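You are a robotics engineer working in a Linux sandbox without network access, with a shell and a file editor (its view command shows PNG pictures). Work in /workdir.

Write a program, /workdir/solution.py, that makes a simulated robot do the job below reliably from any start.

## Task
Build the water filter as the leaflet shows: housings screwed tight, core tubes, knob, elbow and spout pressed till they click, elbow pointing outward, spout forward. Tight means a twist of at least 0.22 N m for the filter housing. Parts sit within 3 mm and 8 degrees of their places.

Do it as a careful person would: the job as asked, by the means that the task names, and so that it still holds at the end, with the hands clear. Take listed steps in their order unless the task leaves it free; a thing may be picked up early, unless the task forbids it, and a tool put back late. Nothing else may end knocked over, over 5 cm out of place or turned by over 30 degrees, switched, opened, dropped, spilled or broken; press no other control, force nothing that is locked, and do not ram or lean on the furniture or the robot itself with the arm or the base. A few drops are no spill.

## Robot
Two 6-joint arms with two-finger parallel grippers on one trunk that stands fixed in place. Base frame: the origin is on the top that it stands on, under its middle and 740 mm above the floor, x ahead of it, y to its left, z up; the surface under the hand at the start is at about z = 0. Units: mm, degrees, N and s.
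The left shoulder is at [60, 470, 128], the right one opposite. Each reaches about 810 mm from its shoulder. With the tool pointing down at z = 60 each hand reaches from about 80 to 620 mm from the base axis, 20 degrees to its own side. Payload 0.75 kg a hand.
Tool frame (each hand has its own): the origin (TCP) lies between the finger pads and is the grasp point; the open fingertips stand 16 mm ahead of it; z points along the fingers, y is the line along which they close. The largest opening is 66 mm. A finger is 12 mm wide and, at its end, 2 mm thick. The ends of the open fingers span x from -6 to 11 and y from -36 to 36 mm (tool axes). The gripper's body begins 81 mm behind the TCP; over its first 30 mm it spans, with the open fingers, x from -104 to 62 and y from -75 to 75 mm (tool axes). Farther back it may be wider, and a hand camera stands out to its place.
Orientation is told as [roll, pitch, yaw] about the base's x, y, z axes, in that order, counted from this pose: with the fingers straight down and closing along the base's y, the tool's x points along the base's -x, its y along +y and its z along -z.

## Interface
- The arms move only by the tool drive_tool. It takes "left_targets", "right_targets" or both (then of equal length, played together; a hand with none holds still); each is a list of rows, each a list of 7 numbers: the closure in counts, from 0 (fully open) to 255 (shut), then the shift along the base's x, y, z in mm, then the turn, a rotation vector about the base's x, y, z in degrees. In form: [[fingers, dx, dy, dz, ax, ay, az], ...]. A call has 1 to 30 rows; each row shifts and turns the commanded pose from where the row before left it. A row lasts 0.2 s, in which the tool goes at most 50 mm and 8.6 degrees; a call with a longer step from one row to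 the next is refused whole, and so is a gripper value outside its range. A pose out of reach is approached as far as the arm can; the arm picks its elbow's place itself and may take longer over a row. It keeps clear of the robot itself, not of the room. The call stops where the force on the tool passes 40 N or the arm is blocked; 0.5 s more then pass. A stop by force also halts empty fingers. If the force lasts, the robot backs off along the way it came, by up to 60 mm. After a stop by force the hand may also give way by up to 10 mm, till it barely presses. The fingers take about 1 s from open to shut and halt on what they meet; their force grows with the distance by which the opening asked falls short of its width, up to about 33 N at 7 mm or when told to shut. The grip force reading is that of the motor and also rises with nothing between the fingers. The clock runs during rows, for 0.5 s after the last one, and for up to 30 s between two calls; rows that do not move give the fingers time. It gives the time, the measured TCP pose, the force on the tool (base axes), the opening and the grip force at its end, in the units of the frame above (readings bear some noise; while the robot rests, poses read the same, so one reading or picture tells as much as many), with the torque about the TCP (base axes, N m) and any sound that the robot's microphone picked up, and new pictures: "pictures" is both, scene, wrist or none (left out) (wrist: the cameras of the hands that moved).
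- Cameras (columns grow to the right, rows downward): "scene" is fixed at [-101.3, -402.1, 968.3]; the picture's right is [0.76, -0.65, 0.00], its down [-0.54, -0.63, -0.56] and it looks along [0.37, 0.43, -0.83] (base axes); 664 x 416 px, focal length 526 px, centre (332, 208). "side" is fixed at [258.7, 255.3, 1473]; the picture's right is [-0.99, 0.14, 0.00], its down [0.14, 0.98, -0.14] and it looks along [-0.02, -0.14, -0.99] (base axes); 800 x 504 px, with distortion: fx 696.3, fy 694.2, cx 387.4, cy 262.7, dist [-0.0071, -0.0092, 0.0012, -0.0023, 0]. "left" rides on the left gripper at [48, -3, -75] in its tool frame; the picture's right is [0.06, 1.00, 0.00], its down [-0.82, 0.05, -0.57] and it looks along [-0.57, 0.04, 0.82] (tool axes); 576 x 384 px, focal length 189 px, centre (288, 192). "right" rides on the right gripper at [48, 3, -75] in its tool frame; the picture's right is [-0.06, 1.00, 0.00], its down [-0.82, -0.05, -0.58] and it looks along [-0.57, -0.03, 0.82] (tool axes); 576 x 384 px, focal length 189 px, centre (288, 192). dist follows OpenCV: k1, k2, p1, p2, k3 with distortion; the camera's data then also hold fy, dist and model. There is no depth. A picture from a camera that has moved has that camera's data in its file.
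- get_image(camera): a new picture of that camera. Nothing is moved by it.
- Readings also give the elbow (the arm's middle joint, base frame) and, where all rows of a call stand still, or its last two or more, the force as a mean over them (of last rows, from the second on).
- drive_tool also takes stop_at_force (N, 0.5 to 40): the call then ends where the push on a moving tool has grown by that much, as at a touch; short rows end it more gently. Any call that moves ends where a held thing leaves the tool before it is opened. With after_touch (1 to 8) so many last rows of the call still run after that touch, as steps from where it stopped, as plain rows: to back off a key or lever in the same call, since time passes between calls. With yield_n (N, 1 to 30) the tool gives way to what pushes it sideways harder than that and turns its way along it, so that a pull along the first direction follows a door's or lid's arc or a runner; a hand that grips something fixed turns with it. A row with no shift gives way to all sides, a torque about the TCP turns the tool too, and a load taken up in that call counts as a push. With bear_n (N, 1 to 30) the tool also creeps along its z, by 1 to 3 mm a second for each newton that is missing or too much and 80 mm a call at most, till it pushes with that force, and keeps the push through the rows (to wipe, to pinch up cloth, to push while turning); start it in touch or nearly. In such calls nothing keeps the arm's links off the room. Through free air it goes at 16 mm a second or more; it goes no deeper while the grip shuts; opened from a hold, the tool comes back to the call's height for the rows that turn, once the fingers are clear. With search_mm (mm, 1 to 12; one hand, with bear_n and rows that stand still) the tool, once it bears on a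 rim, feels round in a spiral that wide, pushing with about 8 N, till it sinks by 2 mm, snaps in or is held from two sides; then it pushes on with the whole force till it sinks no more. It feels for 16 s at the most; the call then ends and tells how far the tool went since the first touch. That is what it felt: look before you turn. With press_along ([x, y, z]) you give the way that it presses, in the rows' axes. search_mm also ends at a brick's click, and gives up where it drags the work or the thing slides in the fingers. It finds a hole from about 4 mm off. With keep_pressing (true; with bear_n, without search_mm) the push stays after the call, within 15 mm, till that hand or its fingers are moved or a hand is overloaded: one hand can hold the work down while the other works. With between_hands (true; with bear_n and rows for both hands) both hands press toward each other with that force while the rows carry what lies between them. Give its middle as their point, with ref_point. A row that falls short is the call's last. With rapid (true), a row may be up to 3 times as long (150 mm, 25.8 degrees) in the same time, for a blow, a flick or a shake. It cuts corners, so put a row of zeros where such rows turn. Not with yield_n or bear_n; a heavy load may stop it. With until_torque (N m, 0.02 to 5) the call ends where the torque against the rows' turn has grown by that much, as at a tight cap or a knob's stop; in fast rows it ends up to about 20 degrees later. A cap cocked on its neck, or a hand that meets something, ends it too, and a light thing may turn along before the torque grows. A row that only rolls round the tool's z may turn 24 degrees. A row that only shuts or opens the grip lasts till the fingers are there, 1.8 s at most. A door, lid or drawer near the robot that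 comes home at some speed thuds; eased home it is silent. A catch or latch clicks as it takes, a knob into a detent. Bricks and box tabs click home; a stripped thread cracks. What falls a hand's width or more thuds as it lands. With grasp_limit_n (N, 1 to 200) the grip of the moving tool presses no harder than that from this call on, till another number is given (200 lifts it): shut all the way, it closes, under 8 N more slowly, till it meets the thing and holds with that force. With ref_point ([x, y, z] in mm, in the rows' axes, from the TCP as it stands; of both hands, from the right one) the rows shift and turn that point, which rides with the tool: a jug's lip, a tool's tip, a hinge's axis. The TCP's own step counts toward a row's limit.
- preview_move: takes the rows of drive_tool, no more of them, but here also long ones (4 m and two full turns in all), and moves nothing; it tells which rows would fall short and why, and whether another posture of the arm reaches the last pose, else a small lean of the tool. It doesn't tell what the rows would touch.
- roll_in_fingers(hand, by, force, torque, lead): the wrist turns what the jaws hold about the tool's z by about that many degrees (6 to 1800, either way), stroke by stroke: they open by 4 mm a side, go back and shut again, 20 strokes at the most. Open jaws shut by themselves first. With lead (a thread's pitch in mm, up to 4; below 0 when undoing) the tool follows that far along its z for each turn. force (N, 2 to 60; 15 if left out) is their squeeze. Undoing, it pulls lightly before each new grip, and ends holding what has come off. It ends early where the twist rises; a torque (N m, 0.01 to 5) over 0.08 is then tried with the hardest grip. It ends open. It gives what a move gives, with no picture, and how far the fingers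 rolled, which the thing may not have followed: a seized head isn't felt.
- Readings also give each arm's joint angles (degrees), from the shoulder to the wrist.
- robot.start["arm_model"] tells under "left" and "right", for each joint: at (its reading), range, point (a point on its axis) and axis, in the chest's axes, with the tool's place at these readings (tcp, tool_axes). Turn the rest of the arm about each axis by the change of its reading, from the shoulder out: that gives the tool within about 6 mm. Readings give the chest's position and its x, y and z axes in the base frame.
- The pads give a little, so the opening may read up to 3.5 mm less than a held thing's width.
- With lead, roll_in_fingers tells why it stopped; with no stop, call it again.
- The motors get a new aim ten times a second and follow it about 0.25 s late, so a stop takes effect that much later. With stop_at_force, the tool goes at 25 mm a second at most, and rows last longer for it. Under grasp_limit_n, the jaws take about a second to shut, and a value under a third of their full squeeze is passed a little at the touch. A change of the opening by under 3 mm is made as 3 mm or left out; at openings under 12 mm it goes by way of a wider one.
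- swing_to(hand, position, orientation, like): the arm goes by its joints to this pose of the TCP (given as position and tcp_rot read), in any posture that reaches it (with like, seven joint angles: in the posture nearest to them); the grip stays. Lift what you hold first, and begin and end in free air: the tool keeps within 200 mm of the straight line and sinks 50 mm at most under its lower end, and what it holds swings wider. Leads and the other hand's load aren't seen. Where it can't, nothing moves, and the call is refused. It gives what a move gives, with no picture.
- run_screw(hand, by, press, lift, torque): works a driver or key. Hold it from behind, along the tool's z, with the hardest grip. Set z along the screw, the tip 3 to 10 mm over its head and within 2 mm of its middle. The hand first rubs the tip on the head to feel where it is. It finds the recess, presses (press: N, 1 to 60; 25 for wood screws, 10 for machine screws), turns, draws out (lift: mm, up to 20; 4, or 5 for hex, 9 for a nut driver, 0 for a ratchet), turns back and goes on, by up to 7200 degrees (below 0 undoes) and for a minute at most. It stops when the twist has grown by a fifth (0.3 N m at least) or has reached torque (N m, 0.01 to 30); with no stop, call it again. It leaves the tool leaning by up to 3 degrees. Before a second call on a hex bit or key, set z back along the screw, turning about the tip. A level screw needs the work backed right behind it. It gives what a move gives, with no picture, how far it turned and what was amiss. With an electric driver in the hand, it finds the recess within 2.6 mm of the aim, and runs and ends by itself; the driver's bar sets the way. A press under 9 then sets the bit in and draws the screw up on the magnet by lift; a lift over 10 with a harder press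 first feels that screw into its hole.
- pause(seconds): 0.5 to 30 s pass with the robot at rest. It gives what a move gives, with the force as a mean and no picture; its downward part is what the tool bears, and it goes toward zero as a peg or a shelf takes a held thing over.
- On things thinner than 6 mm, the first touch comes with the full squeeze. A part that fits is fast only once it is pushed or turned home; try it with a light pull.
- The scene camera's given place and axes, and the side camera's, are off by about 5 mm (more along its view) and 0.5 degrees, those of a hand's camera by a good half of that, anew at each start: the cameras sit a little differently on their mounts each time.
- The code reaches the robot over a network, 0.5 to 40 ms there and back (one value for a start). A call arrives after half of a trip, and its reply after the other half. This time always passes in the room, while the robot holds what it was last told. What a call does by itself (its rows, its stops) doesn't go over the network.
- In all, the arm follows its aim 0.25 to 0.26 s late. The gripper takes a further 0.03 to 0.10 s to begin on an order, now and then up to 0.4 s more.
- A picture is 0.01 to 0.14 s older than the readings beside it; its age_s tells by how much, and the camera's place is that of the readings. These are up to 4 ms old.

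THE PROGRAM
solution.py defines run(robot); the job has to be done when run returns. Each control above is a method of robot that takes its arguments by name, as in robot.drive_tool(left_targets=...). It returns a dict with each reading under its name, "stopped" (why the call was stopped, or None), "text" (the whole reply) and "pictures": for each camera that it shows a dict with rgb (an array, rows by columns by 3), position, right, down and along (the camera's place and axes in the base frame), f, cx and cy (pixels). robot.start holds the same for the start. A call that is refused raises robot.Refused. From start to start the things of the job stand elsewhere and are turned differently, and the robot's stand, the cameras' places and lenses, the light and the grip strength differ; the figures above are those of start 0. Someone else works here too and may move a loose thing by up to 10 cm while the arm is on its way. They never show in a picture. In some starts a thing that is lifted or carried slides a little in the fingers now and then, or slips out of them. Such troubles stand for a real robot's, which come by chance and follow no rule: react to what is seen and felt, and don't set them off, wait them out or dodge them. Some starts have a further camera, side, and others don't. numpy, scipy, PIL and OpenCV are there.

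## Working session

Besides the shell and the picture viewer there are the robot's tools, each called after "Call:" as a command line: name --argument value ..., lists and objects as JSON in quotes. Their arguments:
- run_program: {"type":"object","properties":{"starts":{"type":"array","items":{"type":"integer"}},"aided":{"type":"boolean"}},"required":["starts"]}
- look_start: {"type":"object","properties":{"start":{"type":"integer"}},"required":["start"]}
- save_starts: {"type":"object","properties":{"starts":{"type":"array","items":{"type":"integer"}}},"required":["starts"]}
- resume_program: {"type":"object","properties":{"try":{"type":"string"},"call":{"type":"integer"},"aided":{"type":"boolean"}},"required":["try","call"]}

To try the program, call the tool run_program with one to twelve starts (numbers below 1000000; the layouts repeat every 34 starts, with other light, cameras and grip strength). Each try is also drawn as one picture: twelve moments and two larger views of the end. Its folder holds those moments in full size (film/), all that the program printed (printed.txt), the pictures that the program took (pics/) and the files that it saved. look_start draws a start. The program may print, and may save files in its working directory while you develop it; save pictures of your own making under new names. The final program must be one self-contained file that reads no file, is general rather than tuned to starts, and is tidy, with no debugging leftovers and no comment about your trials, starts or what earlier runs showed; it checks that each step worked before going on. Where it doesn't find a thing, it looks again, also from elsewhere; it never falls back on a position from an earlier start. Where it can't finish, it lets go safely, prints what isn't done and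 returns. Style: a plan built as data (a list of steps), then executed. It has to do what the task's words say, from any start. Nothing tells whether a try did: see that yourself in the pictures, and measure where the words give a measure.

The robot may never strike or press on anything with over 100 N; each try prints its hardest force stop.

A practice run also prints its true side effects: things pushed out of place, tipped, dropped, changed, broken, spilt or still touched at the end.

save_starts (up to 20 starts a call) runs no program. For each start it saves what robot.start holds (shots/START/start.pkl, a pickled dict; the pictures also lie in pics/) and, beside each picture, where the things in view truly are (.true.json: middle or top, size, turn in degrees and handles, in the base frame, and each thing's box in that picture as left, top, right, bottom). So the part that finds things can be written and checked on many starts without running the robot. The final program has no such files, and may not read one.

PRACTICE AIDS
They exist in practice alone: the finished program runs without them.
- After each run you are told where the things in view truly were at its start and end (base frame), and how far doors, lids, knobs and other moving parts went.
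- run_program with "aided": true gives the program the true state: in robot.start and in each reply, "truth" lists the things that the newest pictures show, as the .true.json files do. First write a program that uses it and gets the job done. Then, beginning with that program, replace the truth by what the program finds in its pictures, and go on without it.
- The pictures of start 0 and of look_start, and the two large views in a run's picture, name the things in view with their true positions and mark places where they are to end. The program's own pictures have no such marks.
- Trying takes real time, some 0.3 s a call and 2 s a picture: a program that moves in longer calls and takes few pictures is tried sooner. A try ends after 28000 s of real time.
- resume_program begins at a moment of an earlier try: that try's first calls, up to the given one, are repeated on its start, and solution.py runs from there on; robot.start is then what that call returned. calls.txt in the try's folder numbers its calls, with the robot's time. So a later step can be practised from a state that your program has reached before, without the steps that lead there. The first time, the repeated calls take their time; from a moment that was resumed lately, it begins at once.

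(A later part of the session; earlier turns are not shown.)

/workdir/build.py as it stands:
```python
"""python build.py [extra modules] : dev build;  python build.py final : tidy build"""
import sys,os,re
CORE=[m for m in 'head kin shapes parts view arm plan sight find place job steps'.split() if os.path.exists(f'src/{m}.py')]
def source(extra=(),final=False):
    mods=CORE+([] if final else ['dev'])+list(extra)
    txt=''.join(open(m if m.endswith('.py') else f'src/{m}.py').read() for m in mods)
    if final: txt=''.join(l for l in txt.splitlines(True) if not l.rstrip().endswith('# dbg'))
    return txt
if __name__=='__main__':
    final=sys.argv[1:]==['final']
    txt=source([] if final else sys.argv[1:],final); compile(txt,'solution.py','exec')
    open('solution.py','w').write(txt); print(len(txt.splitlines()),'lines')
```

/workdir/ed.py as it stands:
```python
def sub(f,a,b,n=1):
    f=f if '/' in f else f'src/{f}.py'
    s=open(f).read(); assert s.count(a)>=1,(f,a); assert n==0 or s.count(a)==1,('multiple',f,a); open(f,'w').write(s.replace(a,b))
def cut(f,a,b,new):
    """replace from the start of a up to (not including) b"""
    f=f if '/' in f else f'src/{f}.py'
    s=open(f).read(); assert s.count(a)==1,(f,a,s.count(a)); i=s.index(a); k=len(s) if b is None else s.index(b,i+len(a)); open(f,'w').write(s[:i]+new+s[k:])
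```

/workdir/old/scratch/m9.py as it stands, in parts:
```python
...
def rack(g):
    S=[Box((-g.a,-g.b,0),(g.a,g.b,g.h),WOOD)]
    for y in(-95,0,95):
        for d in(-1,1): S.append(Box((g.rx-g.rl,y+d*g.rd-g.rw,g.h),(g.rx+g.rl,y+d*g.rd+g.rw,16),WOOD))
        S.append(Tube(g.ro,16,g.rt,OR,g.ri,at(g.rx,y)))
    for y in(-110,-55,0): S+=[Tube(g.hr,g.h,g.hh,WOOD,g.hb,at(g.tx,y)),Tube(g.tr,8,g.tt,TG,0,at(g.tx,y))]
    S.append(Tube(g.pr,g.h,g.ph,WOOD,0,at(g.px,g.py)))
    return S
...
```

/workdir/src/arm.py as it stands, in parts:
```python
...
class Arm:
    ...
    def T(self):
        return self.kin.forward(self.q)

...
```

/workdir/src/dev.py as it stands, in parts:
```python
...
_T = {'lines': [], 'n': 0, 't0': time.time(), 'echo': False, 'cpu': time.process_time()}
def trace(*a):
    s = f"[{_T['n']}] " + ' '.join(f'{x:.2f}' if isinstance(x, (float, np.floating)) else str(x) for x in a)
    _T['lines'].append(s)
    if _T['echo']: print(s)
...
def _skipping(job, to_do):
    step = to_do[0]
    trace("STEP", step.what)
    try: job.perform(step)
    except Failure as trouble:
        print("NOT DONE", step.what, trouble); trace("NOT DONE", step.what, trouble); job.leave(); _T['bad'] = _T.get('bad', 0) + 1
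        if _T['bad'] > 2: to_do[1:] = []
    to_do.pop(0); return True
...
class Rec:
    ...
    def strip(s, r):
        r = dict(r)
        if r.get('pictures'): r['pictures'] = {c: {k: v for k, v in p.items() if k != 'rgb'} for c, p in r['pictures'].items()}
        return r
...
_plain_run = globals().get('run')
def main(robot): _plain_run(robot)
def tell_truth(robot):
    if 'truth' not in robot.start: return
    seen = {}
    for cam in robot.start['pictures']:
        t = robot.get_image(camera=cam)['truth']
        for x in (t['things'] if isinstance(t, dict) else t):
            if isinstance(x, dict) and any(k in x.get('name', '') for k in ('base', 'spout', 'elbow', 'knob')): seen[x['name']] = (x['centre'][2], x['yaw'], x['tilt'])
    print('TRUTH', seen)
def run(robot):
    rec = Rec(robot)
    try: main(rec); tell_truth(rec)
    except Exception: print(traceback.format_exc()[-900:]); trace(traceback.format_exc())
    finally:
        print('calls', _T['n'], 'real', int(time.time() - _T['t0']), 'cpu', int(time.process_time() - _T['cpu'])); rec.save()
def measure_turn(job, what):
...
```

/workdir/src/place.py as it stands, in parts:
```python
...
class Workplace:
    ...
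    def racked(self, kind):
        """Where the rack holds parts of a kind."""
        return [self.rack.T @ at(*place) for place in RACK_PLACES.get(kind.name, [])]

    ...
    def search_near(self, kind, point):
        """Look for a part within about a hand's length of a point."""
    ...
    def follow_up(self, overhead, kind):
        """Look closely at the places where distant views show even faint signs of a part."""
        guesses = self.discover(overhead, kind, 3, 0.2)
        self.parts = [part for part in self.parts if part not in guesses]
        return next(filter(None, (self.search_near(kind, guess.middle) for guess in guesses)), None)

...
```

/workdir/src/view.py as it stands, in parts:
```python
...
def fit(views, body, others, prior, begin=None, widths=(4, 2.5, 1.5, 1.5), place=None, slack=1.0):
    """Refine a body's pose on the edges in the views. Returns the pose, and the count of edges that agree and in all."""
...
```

View /workdir/v/a.png

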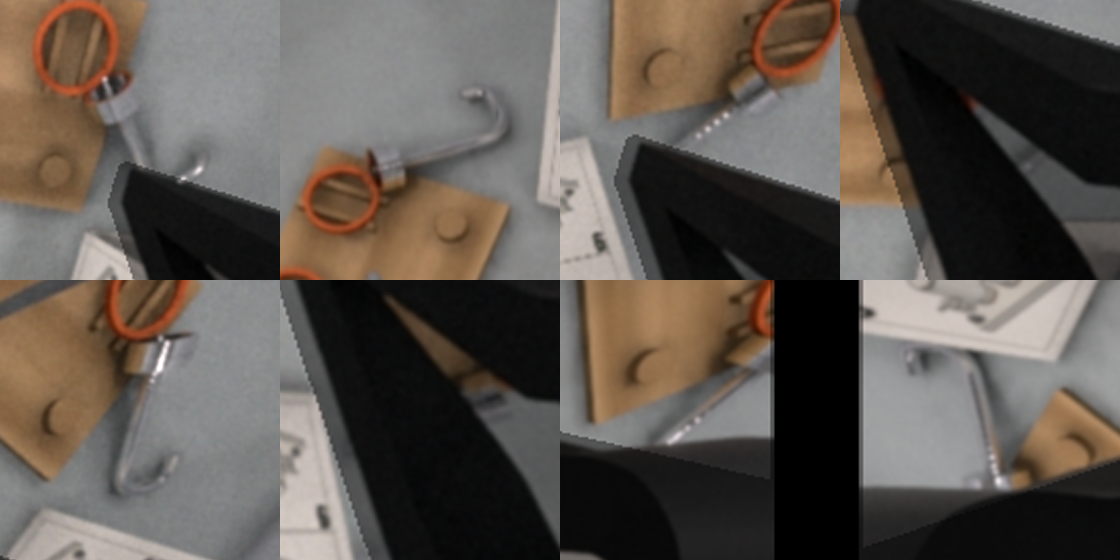

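```bash
cd /workdir && python - <<'E'
from ed import *
sub('place','''        """Look closely at the places where distant views show even faint signs of a part."""''','''        """Look closely at the places where distant views show even faint signs of a part, and round its place in the rack."""''')
sub('place','''        return next(filter(None, (self.search_near(kind, guess.middle) for guess in guesses)), None)''','''        points = [guess.middle for guess in guesses] + [T[:3, 3] for T in self.racked(kind)[-1:]]
        return next(filter(None, (self.search_near(kind, point) for point in points)), None)''')
sub('dev','''    trace("STEP", step.what)
''','''    trace("STEP", step.what); _T['job'] = job
''')
sub('dev','def main(robot): _plain_run(robot)','def main(robot): _plain_run(robot); measure_turn(_T["job"], "spout")')
sub('dev','try: main(rec); tell_truth(rec)','try: main(rec)')
E
python build.py; cp -r src old/src_025
```

```text
2514 lines
```

Call:
run_program --starts '[15,16,17,19,20,21,22,24,25,26,28,29]'

```text
start 15: the program ran to its end; ended at 1411 s after 714 calls; force stops 1, the hardest at 40 N; side effects: none; picture: runs/025_start15/film.png
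truly, at the start (base frame, mm): filter base middle [315.0, 21.0, 29.0], turned -88.0 degrees; seal ring middle [278.0, 332.0, 19.0], turned -90.0 degrees; white cartridge middle [265.0, -188.0, 35.0], turned 3.0 degrees; top disc middle [193.0, -38.0, 8.0], turned 30.0 degrees; seal ring middle [373.0, 332.0, 19.0], turned -90.0 degrees; black cartridge middle [530.0, -293.0, 35.0], turned 173.0 degrees; top disc middle [447.0, 24.0, 8.0], turned -158.0 degrees; seal ring middle [468.0, 332.0, 19.0], turned -90.0 degrees; green cartridge middle [135.0, -259.0, 35.0], turned 145.0 degrees; top disc middle [407.0, -213.0, 8.0], turned -107.0 degrees; inlet strainer middle [420.0, -136.0, 9.0], turned -51.0 degrees; check valve middle [437.0, 99.0, 9.0], turned 168.0 degrees; core tube middle [263.0, 245.0, 62.0], turned -90.0 degrees; filter housing middle [289.0, -295.0, 28.0], turned 106.0 degrees; core tube middle [318.0, 245.0, 62.0], turned -90.0 degrees; filter housing middle [522.0, -399.0, 28.0], turned -70.0 degrees
truly, at the end (base frame, mm): filter base middle [313.0, 23.0, 29.0], turned -88.0 degrees; seal ring middle [329.0, 109.0, 31.0], turned -133.0 degrees; white cartridge middle [329.0, 108.0, 79.0], turned -130.0 degrees; top disc middle [329.0, 108.0, 122.0], turned 47.0 degrees; seal ring middle [332.0, 23.0, 31.0], turned -148.0 degrees; black cartridge middle [332.0, 24.0, 79.0], turned -169.0 degrees; top disc middle [331.0, 24.0, 122.0], turned -171.0 degrees; seal ring middle [334.0, -63.0, 31.0], turned -117.0 degrees; green cartridge middle [335.0, -62.0, 79.0], turned 134.0 degrees; top disc middle [335.0, -61.0, 122.0], turned -75.0 degrees; inlet strainer middle [327.0, 166.0, 37.0], turned 5.0 degrees; check valve middle [336.0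, -120.0, 37.0], turned 137.0 degrees; core tube middle [334.0, -62.0, 82.0], turned -117.0 degrees; filter housing middle [334.0, -62.0, 91.0], turned 25.0 degrees; core tube middle [328.0, 108.0, 82.0], turned -112.0 degrees; filter housing middle [331.0, 23.0, 91.0], turned 117.0 degrees
TURN spout -1.5 (0.68) -2.0 (0.54)
calls 714 real 2327 cpu 121

start 16: the program ran to its end; ended at 1453 s after 720 calls; force stops 0; side effects: none; picture: runs/025_start16/film.png
truly, at the start (base frame, mm): filter base middle [328.0, -31.0, 29.0], turned -96.0 degrees; seal ring middle [284.0, 318.0, 19.0], turned -89.0 degrees; white cartridge middle [89.0, 254.0, 35.0], turned 178.0 degrees; top disc middle [475.0, 59.0, 8.0], turned -142.0 degrees; seal ring middle [379.0, 319.0, 19.0], turned -89.0 degrees; black cartridge middle [290.0, -259.0, 35.0], turned 115.0 degrees; top disc middle [189.0, 28.0, 8.0], turned 55.0 degrees; seal ring middle [474.0, 320.0, 19.0], turned -89.0 degrees; green cartridge middle [482.0, -105.0, 35.0], turned 77.0 degrees; top disc middle [461.0, 148.0, 8.0], turned -73.0 degrees; inlet strainer middle [228.0, -247.0, 9.0], turned 2.0 degrees; check valve middle [239.0, -284.0, 9.0], turned -54.0 degrees; core tube middle [270.0, 231.0, 62.0], turned -89.0 degrees; filter housing middle [96.0, -37.0, 28.0], turned -58.0 degrees; core tube middle [325.0, 231.0, 62.0], turned -89.0 degrees; filter housing middle [420.0, -330.0, 28.0], turned 55.0 degrees
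truly, at the end (base frame, mm): filter base middle [328.0, -30.0, 29.0], turned -96.0 degrees; seal ring middle [337.0, -116.0, 31.0], turned -112.0 degrees; white cartridge middle [355.0, 52.0, 79.0], turned -156.0 degrees; top disc middle [337.0, -117.0, 122.0], turned 75.0 degrees; seal ring middle [355.0, 53.0, 31.0], turned -140.0 degrees; black cartridge middle [346.0, -32.0, 79.0], turned 126.0 degrees; top disc middle [355.0, 52.0, 122.0], turned -145.0 degrees; seal ring middle [345.0, -32.0, 31.0], turned 116.0 degrees; green cartridge middle [338.0, -116.0, 79.0], turned 85.0 degrees; top disc middle [346.0, -33.0, 122.0], turned -93.0 degrees; inlet strainer middle [361.0, 110.0, 37.0], turned 13.0 degrees; check valve middle [331.0, -175.0, 37.0], turned -36.0 degrees; core tube middle [346.0, -32.0, 82.0], turned -125.0 degrees; filter housing middle [337.0, -117.0, 91.0], turned -91.0 degrees; core tube middle [337.0, -117.0, 82.0], turned -97.0 degrees; filter housing middle [346.0, -32.0, 91.0], turned 11.0 degrees
TURN spout -1.0 (0.76) -1.9 (0.74)
calls 720 real 2242 cpu 129

start 17: the program ran to its end; ended at 1477 s after 742 calls; force stops 0; side effects: none; picture: runs/025_start17/film.png
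truly, at the start (base frame, mm): filter base middle [263.0, 69.0, 29.0], turned -90.0 degrees; seal ring middle [228.0, 382.0, 19.0], turned -90.0 degrees; white cartridge middle [226.0, -291.0, 35.0], turned -95.0 degrees; top disc middle [426.0, 202.0, 8.0], turned -61.0 degrees; seal ring middle [323.0, 382.0, 19.0], turned -90.0 degrees; black cartridge middle [118.0, -46.0, 35.0], turned -95.0 degrees; top disc middle [409.0, 136.0, 8.0], turned -86.0 degrees; seal ring middle [418.0, 382.0, 19.0], turned -90.0 degrees; green cartridge middle [86.0, 131.0, 35.0], turned 25.0 degrees; top disc middle [387.0, 14.0, 8.0], turned 153.0 degrees; inlet strainer middle [160.0, 57.0, 9.0], turned -46.0 degrees; check valve middle [116.0, 184.0, 9.0], turned 106.0 degrees; core tube middle [213.0, 295.0, 62.0], turned -90.0 degrees; filter housing middle [402.0, -312.0, 28.0], turned -177.0 degrees; core tube middle [268.0, 295.0, 62.0], turned -90.0 degrees; filter housing middle [202.0, -190.0, 28.0], turned 19.0 degrees
truly, at the end (base frame, mm): filter base middle [265.0, 70.0, 29.0], turned -90.0 degrees; seal ring middle [284.0, -15.0, 31.0], turned -74.0 degrees; white cartridge middle [282.0, 154.0, 79.0], turned 163.0 degrees; top disc middle [283.0, 70.0, 122.0], turned -91.0 degrees; seal ring middle [282.0, 70.0, 31.0], turned -150.0 degrees; black cartridge middle [283.0, 69.0, 79.0], turned -65.0 degrees; top disc middle [282.0, 155.0, 122.0], turned -101.0 degrees; seal ring middle [283.0, 154.0, 31.0], turned -149.0 degrees; green cartridge middle [283.0, -16.0, 79.0], turned 49.0 degrees; top disc middle [284.0, -15.0, 122.0], turned 163.0 degrees; inlet strainer middle [281.0, 213.0, 37.0], turned -39.0 degrees; check valve middle [283.0, -73.0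, 37.0], turned 68.0 degrees; core tube middle [284.0, -15.0, 82.0], turned -105.0 degrees; filter housing middle [283.0, 70.0, 91.0], turned -113.0 degrees; core tube middle [283.0, 70.0, 82.0], turned -116.0 degrees; filter housing middle [282.0, 155.0, 91.0], turned -147.0 degrees
TURN spout -0.4 (0.73) -0.6 (0.73)
calls 742 real 2540 cpu 114

start 19: the program ran to its end; ended at 1367 s after 691 calls; force stops 0; side effects: none; picture: runs/025_start19/film.png
truly, at the start (base frame, mm): filter base middle [308.0, 10.0, 29.0], turned -90.0 degrees; seal ring middle [193.0, 314.0, 19.0], turned -90.0 degrees; white cartridge middle [346.0, -224.0, 35.0], turned 81.0 degrees; top disc middle [366.0, 468.0, 8.0], turned -73.0 degrees; seal ring middle [288.0, 314.0, 19.0], turned -90.0 degrees; black cartridge middle [203.0, -216.0, 35.0], turned -40.0 degrees; top disc middle [426.0, 87.0, 8.0], turned -104.0 degrees; seal ring middle [383.0, 313.0, 19.0], turned -90.0 degrees; green cartridge middle [451.0, -371.0, 35.0], turned 147.0 degrees; top disc middle [438.0, 0.0, 8.0], turned -72.0 degrees; inlet strainer middle [149.0, -128.0, 9.0], turned -94.0 degrees; check valve middle [138.0, -29.0, 9.0], turned 173.0 degrees; core tube middle [177.0, 228.0, 62.0], turned -90.0 degrees; filter housing middle [252.0, -354.0, 58.0], turned -107.0 degrees; core tube middle [232.0, 227.0, 62.0], turned -90.0 degrees; filter housing middle [70.0, -207.0, 28.0], turned -162.0 degrees
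truly, at the end (base frame, mm): filter base middle [310.0, 11.0, 29.0], turned -90.0 degrees; seal ring middle [327.0, 11.0, 31.0], turned -109.0 degrees; white cartridge middle [327.0, 97.0, 79.0], turned 127.0 degrees; top disc middle [328.0, 11.0, 122.0], turned -133.0 degrees; seal ring middle [328.0, -73.0, 31.0], turned -17.0 degrees; black cartridge middle [327.0, 12.0, 79.0], turned -42.0 degrees; top disc middle [327.0, 97.0, 122.0], turned -119.0 degrees; seal ring middle [328.0, 97.0, 31.0], turned -134.0 degrees; green cartridge middle [328.0, -74.0, 79.0], turned -168.0 degrees; top disc middle [328.0, -74.0, 122.0], turned -90.0 degrees; inlet strainer middle [327.0, 154.0, 37.0], turned -72.0 degrees; check valve middle [328.0, -131.0, 37.0], turned 178.0 degrees; core tube middle [328.0, 11.0, 82.0], turned -90.0 degrees; filter housing middle [328.0, 96.0, 91.0], turned -71.0 degrees; core tube middle [328.0, -74.0, 82.0], turned -75.0 degrees; filter housing middle [328.0, -74.0, 91.0], turned -180.0 degrees
TURN spout -1.2 (0.69) -2.4 (0.60)
calls 691 real 2302 cpu 126

start 20: the program ran to its end; ended at 1453 s after 716 calls; force stops 0; side effects: none; picture: runs/025_start20/film.png
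truly, at the start (base frame, mm): filter base middle [317.0, 18.0, 29.0], turned -89.0 degrees; seal ring middle [172.0, 335.0, 19.0], turned -77.0 degrees; white cartridge middle [306.0, -243.0, 35.0], turned -179.0 degrees; top disc middle [467.0, -8.0, 8.0], turned 0.0 degrees; seal ring middle [265.0, 356.0, 19.0], turned -77.0 degrees; black cartridge middle [239.0, -202.0, 35.0], turned -90.0 degrees; top disc middle [444.0, 71.0, 8.0], turned 122.0 degrees; seal ring middle [357.0, 377.0, 19.0], turned -77.0 degrees; green cartridge middle [179.0, 65.0, 35.0], turned -179.0 degrees; top disc middle [477.0, 227.0, 8.0], turned -151.0 degrees; inlet strainer middle [412.0, -134.0, 9.0], turned 102.0 degrees; check valve middle [487.0, -80.0, 9.0], turned 111.0 degrees; core tube middle [177.0, 247.0, 62.0], turned -77.0 degrees; filter housing middle [133.0, -188.0, 28.0], turned 30.0 degrees; core tube middle [230.0, 259.0, 62.0], turned -77.0 degrees; filter housing middle [417.0, -231.0, 28.0], turned 11.0 degrees
truly, at the end (base frame, mm): filter base middle [316.0, 20.0, 29.0], turned -89.0 degrees; seal ring middle [335.0, -64.0, 31.0], turned 0.0 degrees; white cartridge middle [332.0, 105.0, 79.0], turned -13.0 degrees; top disc middle [335.0, -65.0, 122.0], turned 16.0 degrees; seal ring middle [335.0, 20.0, 31.0], turned 151.0 degrees; black cartridge middle [334.0, 20.0, 79.0], turned -89.0 degrees; top disc middle [333.0, 21.0, 122.0], turned 106.0 degrees; seal ring middle [332.0, 105.0, 30.0], turned -150.0 degrees; green cartridge middle [335.0, -65.0, 79.0], turned 166.0 degrees; top disc middle [332.0, 106.0, 122.0], turned 179.0 degrees; inlet strainer middle [331.0, 164.0, 37.0], turned 164.0 degrees; check valve middle [336.0, -123.0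, 37.0], turned 139.0 degrees; core tube middle [332.0, 105.0, 82.0], turned -71.0 degrees; filter housing middle [332.0, 105.0, 91.0], turned 127.0 degrees; core tube middle [334.0, 20.0, 82.0], turned -89.0 degrees; filter housing middle [335.0, -65.0, 91.0], turned -150.0 degrees
TURN spout -0.2 (0.70) -3.6 (0.54)
calls 716 real 2255 cpu 119

start 21: the program ran to its end; ended at 1499 s after 770 calls; force stops 2, the hardest at 40 N; side effects: none; picture: runs/025_start21/film.png
truly, at the start (base frame, mm): filter base middle [254.0, 21.0, 29.0], turned -90.0 degrees; seal ring middle [228.0, 332.0, 19.0], turned -90.0 degrees; white cartridge middle [51.0, -76.0, 35.0], turned 9.0 degrees; top disc middle [468.0, 430.0, 8.0], turned -163.0 degrees; seal ring middle [323.0, 332.0, 19.0], turned -90.0 degrees; black cartridge middle [210.0, -227.0, 35.0], turned -87.0 degrees; top disc middle [511.0, 311.0, 8.0], turned 164.0 degrees; seal ring middle [418.0, 332.0, 19.0], turned -90.0 degrees; green cartridge middle [395.0, -296.0, 35.0], turned -108.0 degrees; top disc middle [364.0, -22.0, 8.0], turned -105.0 degrees; inlet strainer middle [455.0, -277.0, 9.0], turned 143.0 degrees; check valve middle [220.0, -306.0, 9.0], turned 7.0 degrees; core tube middle [213.0, 245.0, 62.0], turned -90.0 degrees; filter housing middle [83.0, -292.0, 28.0], turned 62.0 degrees; core tube middle [268.0, 245.0, 62.0], turned -90.0 degrees; filter housing middle [402.0, -146.0, 28.0], turned 67.0 degrees
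truly, at the end (base frame, mm): filter base middle [256.0, 23.0, 29.0], turned -90.0 degrees; seal ring middle [274.0, 23.0, 30.0], turned -149.0 degrees; white cartridge middle [274.0, 109.0, 79.0], turned 39.0 degrees; top disc middle [274.0, 22.0, 122.0], turned 76.0 degrees; seal ring middle [273.0, -62.0, 31.0], turned -61.0 degrees; black cartridge middle [274.0, 23.0, 79.0], turned -72.0 degrees; top disc middle [274.0, 108.0, 122.0], turned 119.0 degrees; seal ring middle [274.0, 107.0, 31.0], turned -151.0 degrees; green cartridge middle [274.0, -61.0, 79.0], turned -75.0 degrees; top disc middle [273.0, -63.0, 122.0], turned -46.0 degrees; inlet strainer middle [274.0, 166.0, 37.0], turned -150.0 degrees; check valve middle [273.0, -121.0, 37.0], turned 46.0 degrees; core tube middle [273.0, -62.0, 82.0], turned -92.0 degrees; filter housing middle [274.0, 23.0, 91.0], turned -110.0 degrees; core tube middle [274.0, 23.0, 82.0], turned -106.0 degrees; filter housing middle [273.0, -62.0, 91.0], turned 73.0 degrees
TROUBLE 295 sediment housing stopped in row 6 (left hand): the held thing left the tool; the comman
TROUBLE 442 carbon housing stopped in row 2 (right hand): the force on the tool passed its limit 
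TROUBLE 491 mineral housing a pose was out of reach
TURN spout -1.9 (0.61) -3.2 (0.57)
calls 770 real 2437 cpu 118

start 22: the program ran to its end; ended at 1395 s after 720 calls; force stops 0; side effects: none; picture: runs/025_start22/film.png
truly, at the start (base frame, mm): filter base middle [308.0, 10.0, 29.0], turned -90.0 degrees; seal ring middle [271.0, 322.0, 19.0], turned -89.0 degrees; white cartridge middle [459.0, -28.0, 35.0], turned 47.0 degrees; top disc middle [145.0, 121.0, 8.0], turned 89.0 degrees; seal ring middle [366.0, 323.0, 19.0], turned -89.0 degrees; black cartridge middle [132.0, -66.0, 35.0], turned -113.0 degrees; top disc middle [420.0, 142.0, 8.0], turned -123.0 degrees; seal ring middle [461.0, 324.0, 19.0], turned -89.0 degrees; green cartridge middle [140.0, 35.0, 35.0], turned -99.0 degrees; top disc middle [546.0, 333.0, 8.0], turned 0.0 degrees; inlet strainer middle [444.0, -154.0, 9.0], turned 15.0 degrees; check valve middle [213.0, 88.0, 9.0], turned 89.0 degrees; core tube middle [257.0, 235.0, 62.0], turned -89.0 degrees; filter housing middle [327.0, -215.0, 28.0], turned 178.0 degrees; core tube middle [312.0, 236.0, 62.0], turned -89.0 degrees; filter housing middle [196.0, -78.0, 28.0], turned 106.0 degrees
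truly, at the end (base frame, mm): filter base middle [307.0, 10.0, 29.0], turned -90.0 degrees; seal ring middle [326.0, 10.0, 31.0], turned -120.0 degrees; white cartridge middle [326.0, 95.0, 79.0], turned 31.0 degrees; top disc middle [325.0, 9.0, 122.0], turned 100.0 degrees; seal ring middle [325.0, -75.0, 31.0], turned -136.0 degrees; black cartridge middle [325.0, 9.0, 79.0], turned -69.0 degrees; top disc middle [325.0, -75.0, 122.0], turned -109.0 degrees; seal ring middle [326.0, 94.0, 31.0], turned -150.0 degrees; green cartridge middle [325.0, -76.0, 79.0], turned -115.0 degrees; top disc middle [325.0, 95.0, 122.0], turned -46.0 degrees; inlet strainer middle [325.0, 153.0, 37.0], turned 49.0 degrees; check valve middle [324.0, -134.0, 37.0], turned 116.0 degrees; core tube middle [325.0, -76.0, 82.0], turned -120.0 degrees; filter housing middle [325.0, -76.0, 91.0], turned 68.0 degrees; core tube middle [325.0, 9.0, 82.0], turned -121.0 degrees; filter housing middle [326.0, 94.0, 91.0], turned -97.0 degrees
TURN spout -0.0 (0.71) -0.5 (0.59)
calls 720 real 2243 cpu 121

start 24: the program ran to its end; ended at 1354 s after 705 calls; force stops 0; side effects: none; picture: runs/025_start24/film.png
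truly, at the start (base frame, mm): filter base middle [172.0, 112.0, 29.0], turned -90.0 degrees; seal ring middle [227.0, 446.0, 19.0], turned -90.0 degrees; white cartridge middle [396.0, -31.0, 35.0], turned -23.0 degrees; top disc middle [374.0, 264.0, 8.0], turned 119.0 degrees; seal ring middle [322.0, 446.0, 19.0], turned -90.0 degrees; black cartridge middle [409.0, -154.0, 35.0], turned -53.0 degrees; top disc middle [306.0, -21.0, 8.0], turned 38.0 degrees; seal ring middle [417.0, 445.0, 19.0], turned -90.0 degrees; green cartridge middle [425.0, 40.0, 35.0], turned -45.0 degrees; top disc middle [447.0, 176.0, 8.0], turned 8.0 degrees; inlet strainer middle [89.0, -86.0, 9.0], turned 16.0 degrees; check valve middle [256.0, -86.0, 9.0], turned 65.0 degrees; core tube middle [211.0, 360.0, 62.0], turned -90.0 degrees; filter housing middle [102.0, -218.0, 28.0], turned -20.0 degrees; core tube middle [266.0, 359.0, 62.0], turned -90.0 degrees; filter housing middle [296.0, -161.0, 28.0], turned -178.0 degrees
truly, at the end (base frame, mm): filter base middle [172.0, 112.0, 29.0], turned -90.0 degrees; seal ring middle [191.0, 27.0, 31.0], turned 150.0 degrees; white cartridge middle [190.0, 196.0, 79.0], turned -25.0 degrees; top disc middle [191.0, 197.0, 122.0], turned 88.0 degrees; seal ring middle [191.0, 196.0, 31.0], turned -153.0 degrees; black cartridge middle [190.0, 112.0, 79.0], turned -49.0 degrees; top disc middle [190.0, 111.0, 122.0], turned 25.0 degrees; seal ring middle [190.0, 112.0, 31.0], turned -166.0 degrees; green cartridge middle [190.0, 27.0, 79.0], turned -74.0 degrees; top disc middle [189.0, 27.0, 122.0], turned -22.0 degrees; inlet strainer middle [191.0, 255.0, 37.0], turned 7.0 degrees; check valve middle [190.0, -31.0, 37.0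], turned 85.0 degrees; core tube middle [190.0, 27.0, 82.0], turned -134.0 degrees; filter housing middle [190.0, 112.0, 91.0], turned -173.0 degrees; core tube middle [191.0, 197.0, 82.0], turned -120.0 degrees; filter housing middle [190.0, 27.0, 91.0], turned 5.0 degrees
TURN spout -1.4 (0.67) -2.5 (0.71)
calls 705 real 2212 cpu 116

start 25: the program ran to its end; ended at 1435 s after 704 calls; force stops 0; side effects: none; picture: runs/025_start25/film.png
truly, at the start (base frame, mm): filter base middle [251.0, 17.0, 29.0], turned 75.0 degrees; seal ring middle [288.0, 345.0, 19.0], turned -93.0 degrees; white cartridge middle [450.0, -345.0, 35.0], turned 4.0 degrees; top disc middle [492.0, 131.0, 8.0], turned -64.0 degrees; seal ring middle [383.0, 341.0, 19.0], turned -93.0 degrees; black cartridge middle [343.0, -212.0, 35.0], turned -57.0 degrees; top disc middle [170.0, 283.0, 8.0], turned 164.0 degrees; seal ring middle [478.0, 336.0, 19.0], turned -93.0 degrees; green cartridge middle [371.0, -283.0, 35.0], turned -25.0 degrees; top disc middle [402.0, 71.0, 8.0], turned 168.0 degrees; inlet strainer middle [261.0, -232.0, 9.0], turned -59.0 degrees; check valve middle [453.0, -17.0, 9.0], turned -78.0 degrees; core tube middle [269.0, 259.0, 62.0], turned -93.0 degrees; filter housing middle [224.0, -320.0, 28.0], turned 151.0 degrees; core tube middle [324.0, 256.0, 62.0], turned -93.0 degrees; filter housing middle [463.0, -119.0, 28.0], turned -68.0 degrees
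truly, at the end (base frame, mm): filter base middle [251.0, 16.0, 29.0], turned 75.0 degrees; white cartridge middle [212.0, -61.0, 79.0], turned 64.0 degrees; top disc middle [255.0, 103.0, 122.0], turned -78.0 degrees; black cartridge middle [234.0, 20.0, 79.0], turned -28.0 degrees; top disc middle [212.0, -60.0, 122.0], turned 149.0 degrees; seal ring middle [255.0, 102.0, 31.0], turned -150.0 degrees; green cartridge middle [256.0, 103.0, 79.0], turned -129.0 degrees; top disc middle [233.0, 21.0, 122.0], turned 139.0 degrees; inlet strainer middle [197.0, -117.0, 37.0], turned -54.0 degrees; check valve middle [271.0, 159.0, 37.0], turned -106.0 degrees; filter housing middle [212.0, -61.0, 91.0], turned 38.0 degrees; filter housing middle [234.0, 21.0, 91.0], turned -115.0 degrees; filter housing middle [255.0, 103.0, 91.0], turned -69.0 degrees; inlet elbow middle [195.0, -125.0, 62.0], turned 76.0 degrees; spout middle [287.0, 156.0, 109.0], turned 77.0 degrees; flow knob middle [251.0, -131.0, 38.0], turned -106.0 degrees
TURN spout 2.2 (0.66) 3.3 (0.68)
calls 704 real 2280 cpu 128

start 26: the program ran to its end; ended at 1450 s after 733 calls; force stops 0; side effects: none; picture: runs/025_start26/film.png
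truly, at the start (base frame, mm): filter base middle [288.0, 66.0, 29.0], turned -89.0 degrees; seal ring middle [278.0, 382.0, 19.0], turned -90.0 degrees; white cartridge middle [236.0, -188.0, 35.0], turned 171.0 degrees; top disc middle [606.0, 385.0, 8.0], turned 135.0 degrees; seal ring middle [373.0, 382.0, 19.0], turned -90.0 degrees; black cartridge middle [499.0, 34.0, 35.0], turned 92.0 degrees; top disc middle [426.0, 102.0, 8.0], turned 133.0 degrees; seal ring middle [468.0, 382.0, 19.0], turned -90.0 degrees; green cartridge middle [491.0, -283.0, 35.0], turned -9.0 degrees; top disc middle [158.0, 97.0, 8.0], turned -47.0 degrees; inlet strainer middle [389.0, -39.0, 9.0], turned -3.0 degrees; check valve middle [399.0, -85.0, 9.0], turned -56.0 degrees; core tube middle [263.0, 295.0, 62.0], turned -90.0 degrees; filter housing middle [157.0, -320.0, 28.0], turned 76.0 degrees; core tube middle [318.0, 295.0, 62.0], turned -90.0 degrees; filter housing middle [365.0, -276.0, 28.0], turned -131.0 degrees
truly, at the end (base frame, mm): filter base middle [288.0, 68.0, 29.0], turned -89.0 degrees; seal ring middle [305.0, 154.0, 31.0], turned -134.0 degrees; white cartridge middle [305.0, 153.0, 79.0], turned 81.0 degrees; top disc middle [306.0, 68.0, 122.0], turned 91.0 degrees; seal ring middle [309.0, -17.0, 31.0], turned -61.0 degrees; black cartridge middle [306.0, 68.0, 79.0], turned 76.0 degrees; top disc middle [308.0, -17.0, 122.0], turned 116.0 degrees; seal ring middle [306.0, 69.0, 31.0], turned -148.0 degrees; green cartridge middle [308.0, -17.0, 79.0], turned 22.0 degrees; top disc middle [304.0, 153.0, 122.0], turned -31.0 degrees; inlet strainer middle [303.0, 211.0, 37.0], turned -28.0 degrees; check valve middle [310.0, -74.0, 37.0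], turned -54.0 degrees; core tube middle [308.0, -17.0, 82.0], turned -118.0 degrees; filter housing middle [305.0, 153.0, 91.0], turned -153.0 degrees; filter housing middle [306.0, 68.0, 91.0], turned -38.0 degrees; filter housing middle [308.0, -17.0, 91.0], turned 72.0 degrees
TROUBLE 586 inlet strainer no hand can press the strainer
TROUBLE 675 spout something keeps the fingers from the spout
TURN spout -3.3 (0.59) -4.1 (0.66)
calls 733 real 2336 cpu 119

start 28: the program ran to its end; ended at 1386 s after 690 calls; force stops 0; side effects: none; picture: runs/025_start28/film.png
truly, at the start (base frame, mm): filter base middle [255.0, -28.0, 29.0], turned -89.0 degrees; seal ring middle [155.0, 295.0, 19.0], turned -78.0 degrees; white cartridge middle [219.0, -249.0, 35.0], turned -85.0 degrees; top disc middle [478.0, 370.0, 8.0], turned 56.0 degrees; seal ring middle [247.0, 315.0, 19.0], turned -78.0 degrees; black cartridge middle [381.0, -224.0, 35.0], turned 106.0 degrees; top disc middle [380.0, -84.0, 8.0], turned -62.0 degrees; seal ring middle [340.0, 335.0, 19.0], turned -78.0 degrees; green cartridge middle [143.0, -107.0, 35.0], turned -65.0 degrees; top disc middle [522.0, 270.0, 8.0], turned 169.0 degrees; inlet strainer middle [252.0, -391.0, 9.0], turned -35.0 degrees; check valve middle [138.0, -323.0, 9.0], turned -19.0 degrees; core tube middle [158.0, 207.0, 62.0], turned -78.0 degrees; filter housing middle [488.0, -283.0, 28.0], turned 15.0 degrees; core tube middle [212.0, 219.0, 62.0], turned -78.0 degrees; filter housing middle [45.0, -260.0, 28.0], turned 3.0 degrees
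truly, at the end (base frame, mm): filter base middle [256.0, -27.0, 29.0], turned -89.0 degrees; seal ring middle [275.0, -112.0, 31.0], turned -135.0 degrees; white cartridge middle [271.0, 58.0, 79.0], turned -84.0 degrees; top disc middle [271.0, 59.0, 122.0], turned 13.0 degrees; seal ring middle [274.0, -27.0, 31.0], turned -99.0 degrees; black cartridge middle [274.0, -27.0, 79.0], turned 122.0 degrees; top disc middle [274.0, -27.0, 122.0], turned -45.0 degrees; seal ring middle [272.0, 57.0, 31.0], turned -149.0 degrees; green cartridge middle [276.0, -113.0, 79.0], turned -78.0 degrees; top disc middle [276.0, -112.0, 122.0], turned 140.0 degrees; inlet strainer middle [270.0, 116.0, 37.0], turned -34.0 degrees; check valve middle [278.0, -169.0, 37.0], turned -123.0 degrees; core tube middle [272.0, 58.0, 82.0], turned -71.0 degrees; filter housing middle [276.0, -112.0, 91.0], turned 39.0 degrees; core tube middle [274.0, -27.0, 82.0], turned -84.0 degrees; filter housing middle [272.0, 58.0, 91.0], turned -137.0 degrees
TURN spout -0.1 (0.62) -6.6 (0.46)
calls 690 real 2202 cpu 114

start 29: the program ran to its end; ended at 1386 s after 701 calls; force stops 0; side effects: none; picture: runs/025_start29/film.png
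truly, at the start (base frame, mm): filter base middle [281.0, 49.0, 29.0], turned -89.0 degrees; seal ring middle [228.0, 382.0, 19.0], turned -90.0 degrees; white cartridge middle [371.0, -307.0, 35.0], turned -19.0 degrees; top disc middle [133.0, 102.0, 8.0], turned -165.0 degrees; seal ring middle [323.0, 382.0, 19.0], turned -90.0 degrees; black cartridge middle [365.0, -231.0, 35.0], turned 53.0 degrees; top disc middle [50.0, 117.0, 8.0], turned -55.0 degrees; seal ring middle [418.0, 382.0, 19.0], turned -90.0 degrees; green cartridge middle [407.0, -156.0, 35.0], turned -93.0 degrees; top disc middle [515.0, -196.0, 8.0], turned -137.0 degrees; inlet strainer middle [450.0, -14.0, 9.0], turned 103.0 degrees; check valve middle [428.0, -93.0, 9.0], turned 160.0 degrees; core tube middle [213.0, 295.0, 62.0], turned -90.0 degrees; filter housing middle [102.0, -2.0, 28.0], turned -103.0 degrees; core tube middle [268.0, 295.0, 62.0], turned -90.0 degrees; filter housing middle [256.0, -227.0, 28.0], turned -65.0 degrees
truly, at the end (base frame, mm): filter base middle [282.0, 53.0, 29.0], turned -88.0 degrees; seal ring middle [303.0, -33.0, 31.0], turned -45.0 degrees; white cartridge middle [297.0, 139.0, 79.0], turned -107.0 degrees; top disc middle [297.0, 138.0, 122.0], turned -148.0 degrees; seal ring middle [300.0, 54.0, 31.0], turned -147.0 degrees; black cartridge middle [299.0, 53.0, 79.0], turned 72.0 degrees; top disc middle [300.0, 54.0, 122.0], turned -36.0 degrees; seal ring middle [297.0, 139.0, 31.0], turned -132.0 degrees; green cartridge middle [303.0, -32.0, 79.0], turned -75.0 degrees; top disc middle [302.0, -32.0, 122.0], turned 136.0 degrees; inlet strainer middle [295.0, 196.0, 37.0], turned 86.0 degrees; check valve middle [305.0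, -89.0, 37.0], turned -163.0 degrees; core tube middle [303.0, -32.0, 82.0], turned -102.0 degrees; filter housing middle [303.0, -32.0, 91.0], turned 71.0 degrees; core tube middle [300.0, 53.0, 82.0], turned -103.0 degrees; filter housing middle [300.0, 53.0, 91.0], turned -124.0 degrees
TURN spout 0.3 (0.73) -2.8 (0.54)
calls 701 real 2256 cpu 115
```

```bash
cd /workdir && cat > audit.py <<'E'
import sys,glob,re
for d in sorted(glob.glob(f'runs/{sys.argv[1]}_*'),key=lambda d:int(d.split('start')[1])):
    step=None;heard={};tw={};fit={};extra=[]
    for l in open(d+'/trace.txt'):
        n=l.split()[0] if l.strip() else ''
        if ' STEP ' in l: step=l.split('STEP ')[1].strip()
        if 'TOLD' in l:
            for h in re.findall(r'heard: ([a-z ,]+)',l): heard.setdefault(step,[]).append(h.strip())
            if 'passed its limit' in l or 'left the tool' in l or 'blocked' in l: extra.append(n+step[:12]+':'+('F' if 'limit' in l else 'L'))
        if ' roll ' in l: tw[step]=l.split()[2:4]
        if 'FITTED' in l: fit[step]=l
    clicks=[s for s in heard if 'snap' in heard[s]]
    odd={s:[x for x in h if x!='snap'] for s,h in heard.items() if any(x!='snap' for x in h)}
    el=re.findall(r'-?\d+\.\d*',fit.get('elbow',''))[:7]
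    print(d[5:],'clicks',len(clicks),'twist',[f'{a[:-3]}:{b}' for a,b in tw.values()],'elbow',el[:1]+el[6:7],odd or '',*extra)
E
python audit.py 025
```

```text
025_start15 clicks 5 twist ['1090:0.64', '1111:0.49', '1101:0.52'] elbow ['0.56', '0.94'] {'knob': ['snap stopped in row']} [638]knob:F
025_start16 clicks 6 twist ['1101:0.50', '1111:0.56', '1106:0.80'] elbow ['0.51', '-0.48'] 
025_start17 clicks 6 twist ['1090:0.68', '1096:0.73', '1108:0.45'] elbow ['0.51', '-1.22'] 
025_start19 clicks 6 twist ['1107:0.65', '1110:0.56', '1113:0.67'] elbow ['0.57', '0.81'] 
025_start20 clicks 6 twist ['1107:0.86', '1106:0.75', '1104:0.67'] elbow ['0.54', '-0.03'] 
025_start21 clicks 6 twist ['1107:0.56', '908:0.91', '1117:0.54'] elbow ['0.56', '-0.44']  [295]sediment hou:L [437]carbon housi:F [442]carbon housi:F
025_start22 clicks 6 twist ['1087:0.50', '1104:0.71', '1164:0.69'] elbow ['0.57', '-0.62'] 
025_start24 clicks 6 twist ['1106:0.87', '1094:0.51', '1103:0.69'] elbow ['0.50', '1.04'] 
025_start25 clicks 6 twist ['1107:0.50', '1101:0.52', '1087:0.54'] elbow ['0.57', '-0.41'] 
025_start26 clicks 6 twist ['1107:0.63', '1111:0.51', '1121:0.49'] elbow ['0.54', '-0.59'] 
025_start28 clicks 6 twist ['1086:0.67', '1111:0.54', '1107:0.61'] elbow ['0.50', '-0.28'] 
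025_start29 clicks 6 twist ['1101:0.50', '1107:0.60', '1130:0.63'] elbow ['0.51', '0.4'] 
```

```bash
cd /workdir && cat tr.sh; ./tr.sh 025_start21 288 300 190 | grep -v settle; echo; ./tr.sh 025_start21 420 495 170 | grep -v "settle\|base "; echo; ./tr.sh 025_start15 630 642 220
```

```text
#!/bin/bash
# tr.sh run [from] [to] [width]
grep -v -E "sighting|calibrated|discover|mount|\] turn |\] rack " runs/$1/trace.txt | awk -v a=${2:-0} -v b=${3:-99999} -F'[][]' '$2>=a && $2<=b' | sed -E 's/  +/ /g; s/\[ /[/g' | cut -c1-${4:-330}
[289] opened [0.05 -0.4 -0.54]
[290] confirm housing 0.62 [-0.36 1.9 -2.27 0.18 -0.09 -0. ] [0.62 0.62] 
[290] choose sediment housing left 0.00 110 0 15 [404.67 124. 0. ] None
[292] confirm housing 0.75 [0.49 -3.75 -0.23 0.12 0.22 -0. ] [0.75 0.74] 
[293] confirm housing 0.48 [-0.39 0.13 0.38 -0.02 0.14 0. ] [0.48 0.48 0.38] 
[294] gripped 55.20 32.90 [0.33 0.01 -0.43 0.04 0.01 0.13]
[295] TOLD stopped in row 6 (left hand): the held thing left the tool; the commanded pose is now the measured one
[295] TROUBLE sediment housing stopped in row 6 (left hand): the held thing left the tool; the commanded pose is now the measured one
[299] resync left [-0.6 0.11 0.58] [0.6 -0.19 -0.1 -0.07 0.02 0.1 ] [0.05 0.37 0.12 0.06 0.12 0.28]

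[427] roll 239.30 0.06 54.30 [0.7, 9.8, 12.7]
[437] TOLD stopped in row 4 (right hand): the force on the tool passed its limit at 40 N (the readings are from after the stop); the commanded pose is now the measured on
[437] roll 261.87 0.01 51.30 [6.3, 15.0, 9.6]
[438] roll 270.72 0.27 51.30 [-0.7, -2.7, 2.4]
[439] roll 274.10 0.19 51.30 [-10.4, -24.3, -9.1]
[440] roll 277.61 0.30 51.30 [-0.5, -1.7, 5.1]
[441] roll 281.21 0.25 51.30 [-1.9, -3.7, 4.0]
[442] TOLD stopped in row 2 (right hand): the force on the tool passed its limit at 40 N (the readings are from after the stop); the commanded pose is now the measured on
[442] TROUBLE carbon housing stopped in row 2 (right hand): the force on the tool passed its limit at 40 N (the readings are from after the stop); the commanded pose is n
[446] resync right [0.41 0.8 -9.41] [0.15 -1.2 1.2 0.56 -1.12 0.2 ] [-0.94 -1.2 1.2 0.52 -0.97 0.22]
[448] FITTED carbon housing 0.72 [0.61 -0.68 6.58 -0.74 -0.59 0. ] [0.72 0.72 0.72]
[448] screw left [np.float64(0.85), np.float64(0.9)] [-64.42 29.46 62.88 0. 87.66 -123.4 ]
[456] roll 239.22 0.07 54.30 [-2.2, 2.2, 7.1]
[465] roll 478.32 0.02 55.20 [-0.2, -1.7, 11.2]
[474] roll 717.45 0.08 54.30 [-1.7, 0.2, 8.4]
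[484] roll 903.57 -0.34 54.60 [-7.4, 16.1, -3.4]
[485] roll 908.84 0.91 54.90 [0.7, -3.2, 4.2]
[488] FITTED carbon housing 0.59 [0.05 -1.25 -1.74 -0.33 -0.6 0.05] [0.58 0.59 0.56]
[488] STEP mineral housing
[489] resync left [0.24 1.8 -4.77] [-0.09 0.42 0.23 0.26 0.43 0.96] [-0.22 0.2 0.24 0.39 0.36 0.26]
[489] choose mineral housing right 11.67 72 60 0 [378.85 -200.89 29.77] [0. 0. 1. 270. -225. 0.]
[491] TROUBLE mineral housing a pose was out of reach
[494] resync right [7.6 6.1 1.82] [0.18 -0.79 0.37 0.52 -0.8 -0.26] [-0.87 -0.17 0.87 0.41 -0.15 0.04]
[494] choose mineral housing right 10.50 92 -90 12 [378.85 -200.89 29.77] [-0.39 -0.92 -0.01 427.68 53.92 29.77]

[630] sink [-0.17 -0.53 5.8 0.25 0.06 0.23] [4.0, 20.3, 2.3]
[631] sink [0.67 -0.26 5.26 0.46 -0.03 0. ] [-2.4, -8.1, 3.9]
[632] sink [0.58 -0.02 5.08 0.49 -0.15 0.15] [-2.3, -11.7, 4.6]
[633] sink [0.35 -0.08 1.55 0.28 -0.07 0.19] [-3.2, -10.1, 2.9]
[634] sink [0.37 -0.14 0.29 0.31 -0.2 0.23] [4.7, 22.2, 1.0]
[634] enter knob [0.37 -0.14 33.29 0.31 -0.2 0.23]
[635] pressed 6 [-0.18 0.03 31.39 -0.2 0.14 0.14] [-0.4, -6.9, 6.7] 
[636] pressed 6 [-0.19 0.19 31.22 0.16 0.34 -0.34] [4.3, 21.0, 14.9] 
[637] pressed 10 [-0.21 0.25 31.01 0.28 0.34 -0.26] [6.8, 26.9, 18.4] 
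[638] TOLD heard: snap stopped in row 6 (right hand): the force on the tool passed its limit at 40 N (the readings are from after the stop); the commanded pose is now the measured one
[638] pressed inf [-0.09 -0.34 30.24 0.24 0.48 -0.09] [1.1, -2.3, -1.0] heard: snap
[640] opened [0.47 1.11 2.37]
[641] base 139 170 [-1.25 -0.45 -0.42 0.27 0.44 0.19]
[641] FITTED knob 0.79 [-0.36 0.72 1.01 0.79 0.93 -0.03] [0.75 0.79 0.73]
[641] STEP elbow
[642] resync right [-1.92 -5.43 -10.85] [-0.08 -0.12 0.85 -0.06 -0.33 0.06] [-0.09 0.16 0.07 0.12 0.19 0.06]
[642] choose elbow left 0.45 8 10 11 [106.85 187.44 0.72] None
```

```bash
cd /workdir && ./tr.sh 025_start26 574 590 190 | grep -v settle; echo; ./tr.sh 025_start26 664 690 170
```

```text
[575] gripped 13.90 33.50 [-1.4 0.32 0.33 0.56 0.44 -1.13]
[576] held strainer 13.90 0.45 [0.43 -0.01 0.11 -0. -0.01 -0. ] 0.45 [0.13 -0.02 0.78 -0. 0.15 -0. ]
[577] held strainer 13.90 0.31 [0.08 0.06 -0.26 -0. 0.01 -0. ] 0.45 [0.66 0.21 -1.91 0.02 -7.59 0.01]
[577] base 82 89 [0.65 1.27 -1.18 0.11 -0.67 -0.07]
[579] sink [-0.76 0.24 7. 0.32 0.02 -0.21] [-3.1, 2.1, 3.0]
[580] sink [0.16 -0.48 4.31 0.29 -0.11 -0.07] [-0.1, 0.2, 3.9]
[581] sink [-0.2 -0.29 1.9 0.21 0.07 -0.69] [-2.3, 1.4, 4.2]
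[582] sink [-0.08 -0.28 1.82 0.07 -0.37 -0.29] [14.7, -3.9, 6.2]
[583] sink [-0.08 -0.39 1.92 0.06 -0.37 -0.19] [-3.0, 5.7, 9.3]
[583] enter strainer [-0.08 -0.39 53.42 0.06 -0.37 -0.19]
[585] opened [-0.32 -0.4 0.38]
[586] base 120 127 [0.41 0.04 -0.85 0.35 -0.61 -0.12]
[586] FITTED inlet strainer 0.42 [1.01 -1.51 9.75 0.55 -0.07 -0.03] [0.42 0.42 0.42 0.26 0.2 0.21]
[586] TROUBLE inlet strainer no hand can press the strainer
[589] resync left [-0.19 0.11 0.5 ] [-0.15 0.22 -0.18 -0.15 0.1 -0.25] [-0.3 -0.1 0.24 -0.2 0.03 -0.23]
[590] base 120 129 [-0.33 -0.75 0.42 0.07 -0.27 0.11]
[590] FITTED inlet strainer 0.01 [0. -0.02 -0.02 0.01 0. -0. ] [0.01 0.01 0.01 0.01 0.01 0. ]
[590] STEP check valve

[664] sink [0.6 -1.13 2.36 -0.04 -0.05 -0.11] [-2.5, 8.6, 6.5]
[665] sink [0.49 -1.3 2.04 0.06 -0.05 -0.01] [-3.9, 8.2, 11.8]
[665] stood [0.49 -1.31 -2.9 0.06 -0.05 -0.01]
[667] opened [0.29 -0.31 0.02]
[668] confirm spout 0.80 [-0.26 -0.03 -1.01 -0.15 0.01 -0.99] [0.8 0.8] 
[668] choose spout left 13.90 70 60 18 [129.86 249.79 22.68] [0. 0. 1. 150. 150. 0.]
[669] confirm spout 0.70 [0.63 -0.32 -2.26 -0.06 0. 0.08] [0.7 0.69] 
[670] confirm spout 0.52 [0.68 2.18 -5.42 -0.07 -0.02 0.12] [0.52 0.48 0.47] 
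[670] settle 0 [0.46 3.28 -4.76 0.28 -0.02 0.11]
[671] settle 1 [0.47 3.16 -4.86 1.17 -0.11 0.38]
[672] settle 2 [0.45 2.9 -4.9 0.59 0.12 -0.06]
[673] settle 3 [0.35 2.9 -4.7 0.58 -0.02 0.12]
[674] settle 4 [0.45 2.89 -4.69 0.58 -0.03 0.02]
[675] settle 5 [0.36 2.91 -4.7 0.58 -0.02 0.22]
[675] TROUBLE spout something keeps the fingers from the spout
[678] resync left [-0.11 -0.34 2.53] [0.21 1.2 1.2 0.04 -0.14 -0.01] [-0.03 0.75 0.39 0.22 -0.61 -0.01]
[678] choose spout left 13.93 40 60 18 [130.97 251.63 22.68] [0. 0. 1. 150. 150. 0.]
[679] confirm spout 0.69 [-1.05 -2.19 -1.35 0.04 0.08 -0.97] [0.69 0.67] 
[680] confirm spout 0.63 [-0.81 -0.7 -1.1 -0.19 0.07 0.24] [0.63 0.63] 
[680] settle 0 [-1.2 -0.95 4.44 -0.67 -0.07 0.32]
[681] settle 1 [-0.69 0.05 1.3 -0.05 -0. -0.12]
[682] gripped 8.60 33.40 [0.4 -0.01 1.03 0.04 -0.23 -0.32]
[683] held spout 8.60 0.56 [0.19 0.02 0.03 0.21 -0.9 -0.36] 0.59 [0.1 0.02 0.95 0.27 -0.51 -0.46]
[684] held spout 8.60 0.65 [0.05 0.02 0.09 0.02 0.18 -0.04] 0.65 [0.05 0.02 0.08 0.02 0.21 -0.04]
[686] sink [1.17 0.1 5.99 -0.15 0.01 0.46] [-0.6, 6.6, 13.1]
[687] sink [1.28 -0.08 5.99 -0.25 -0.01 0.49] [0.6, 4.3, 16.1]
[687] stood [1.28 -0.08 0.99 -0.25 -0.01 0.49]
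[689] opened [-0.02 -0. 0. ]
```

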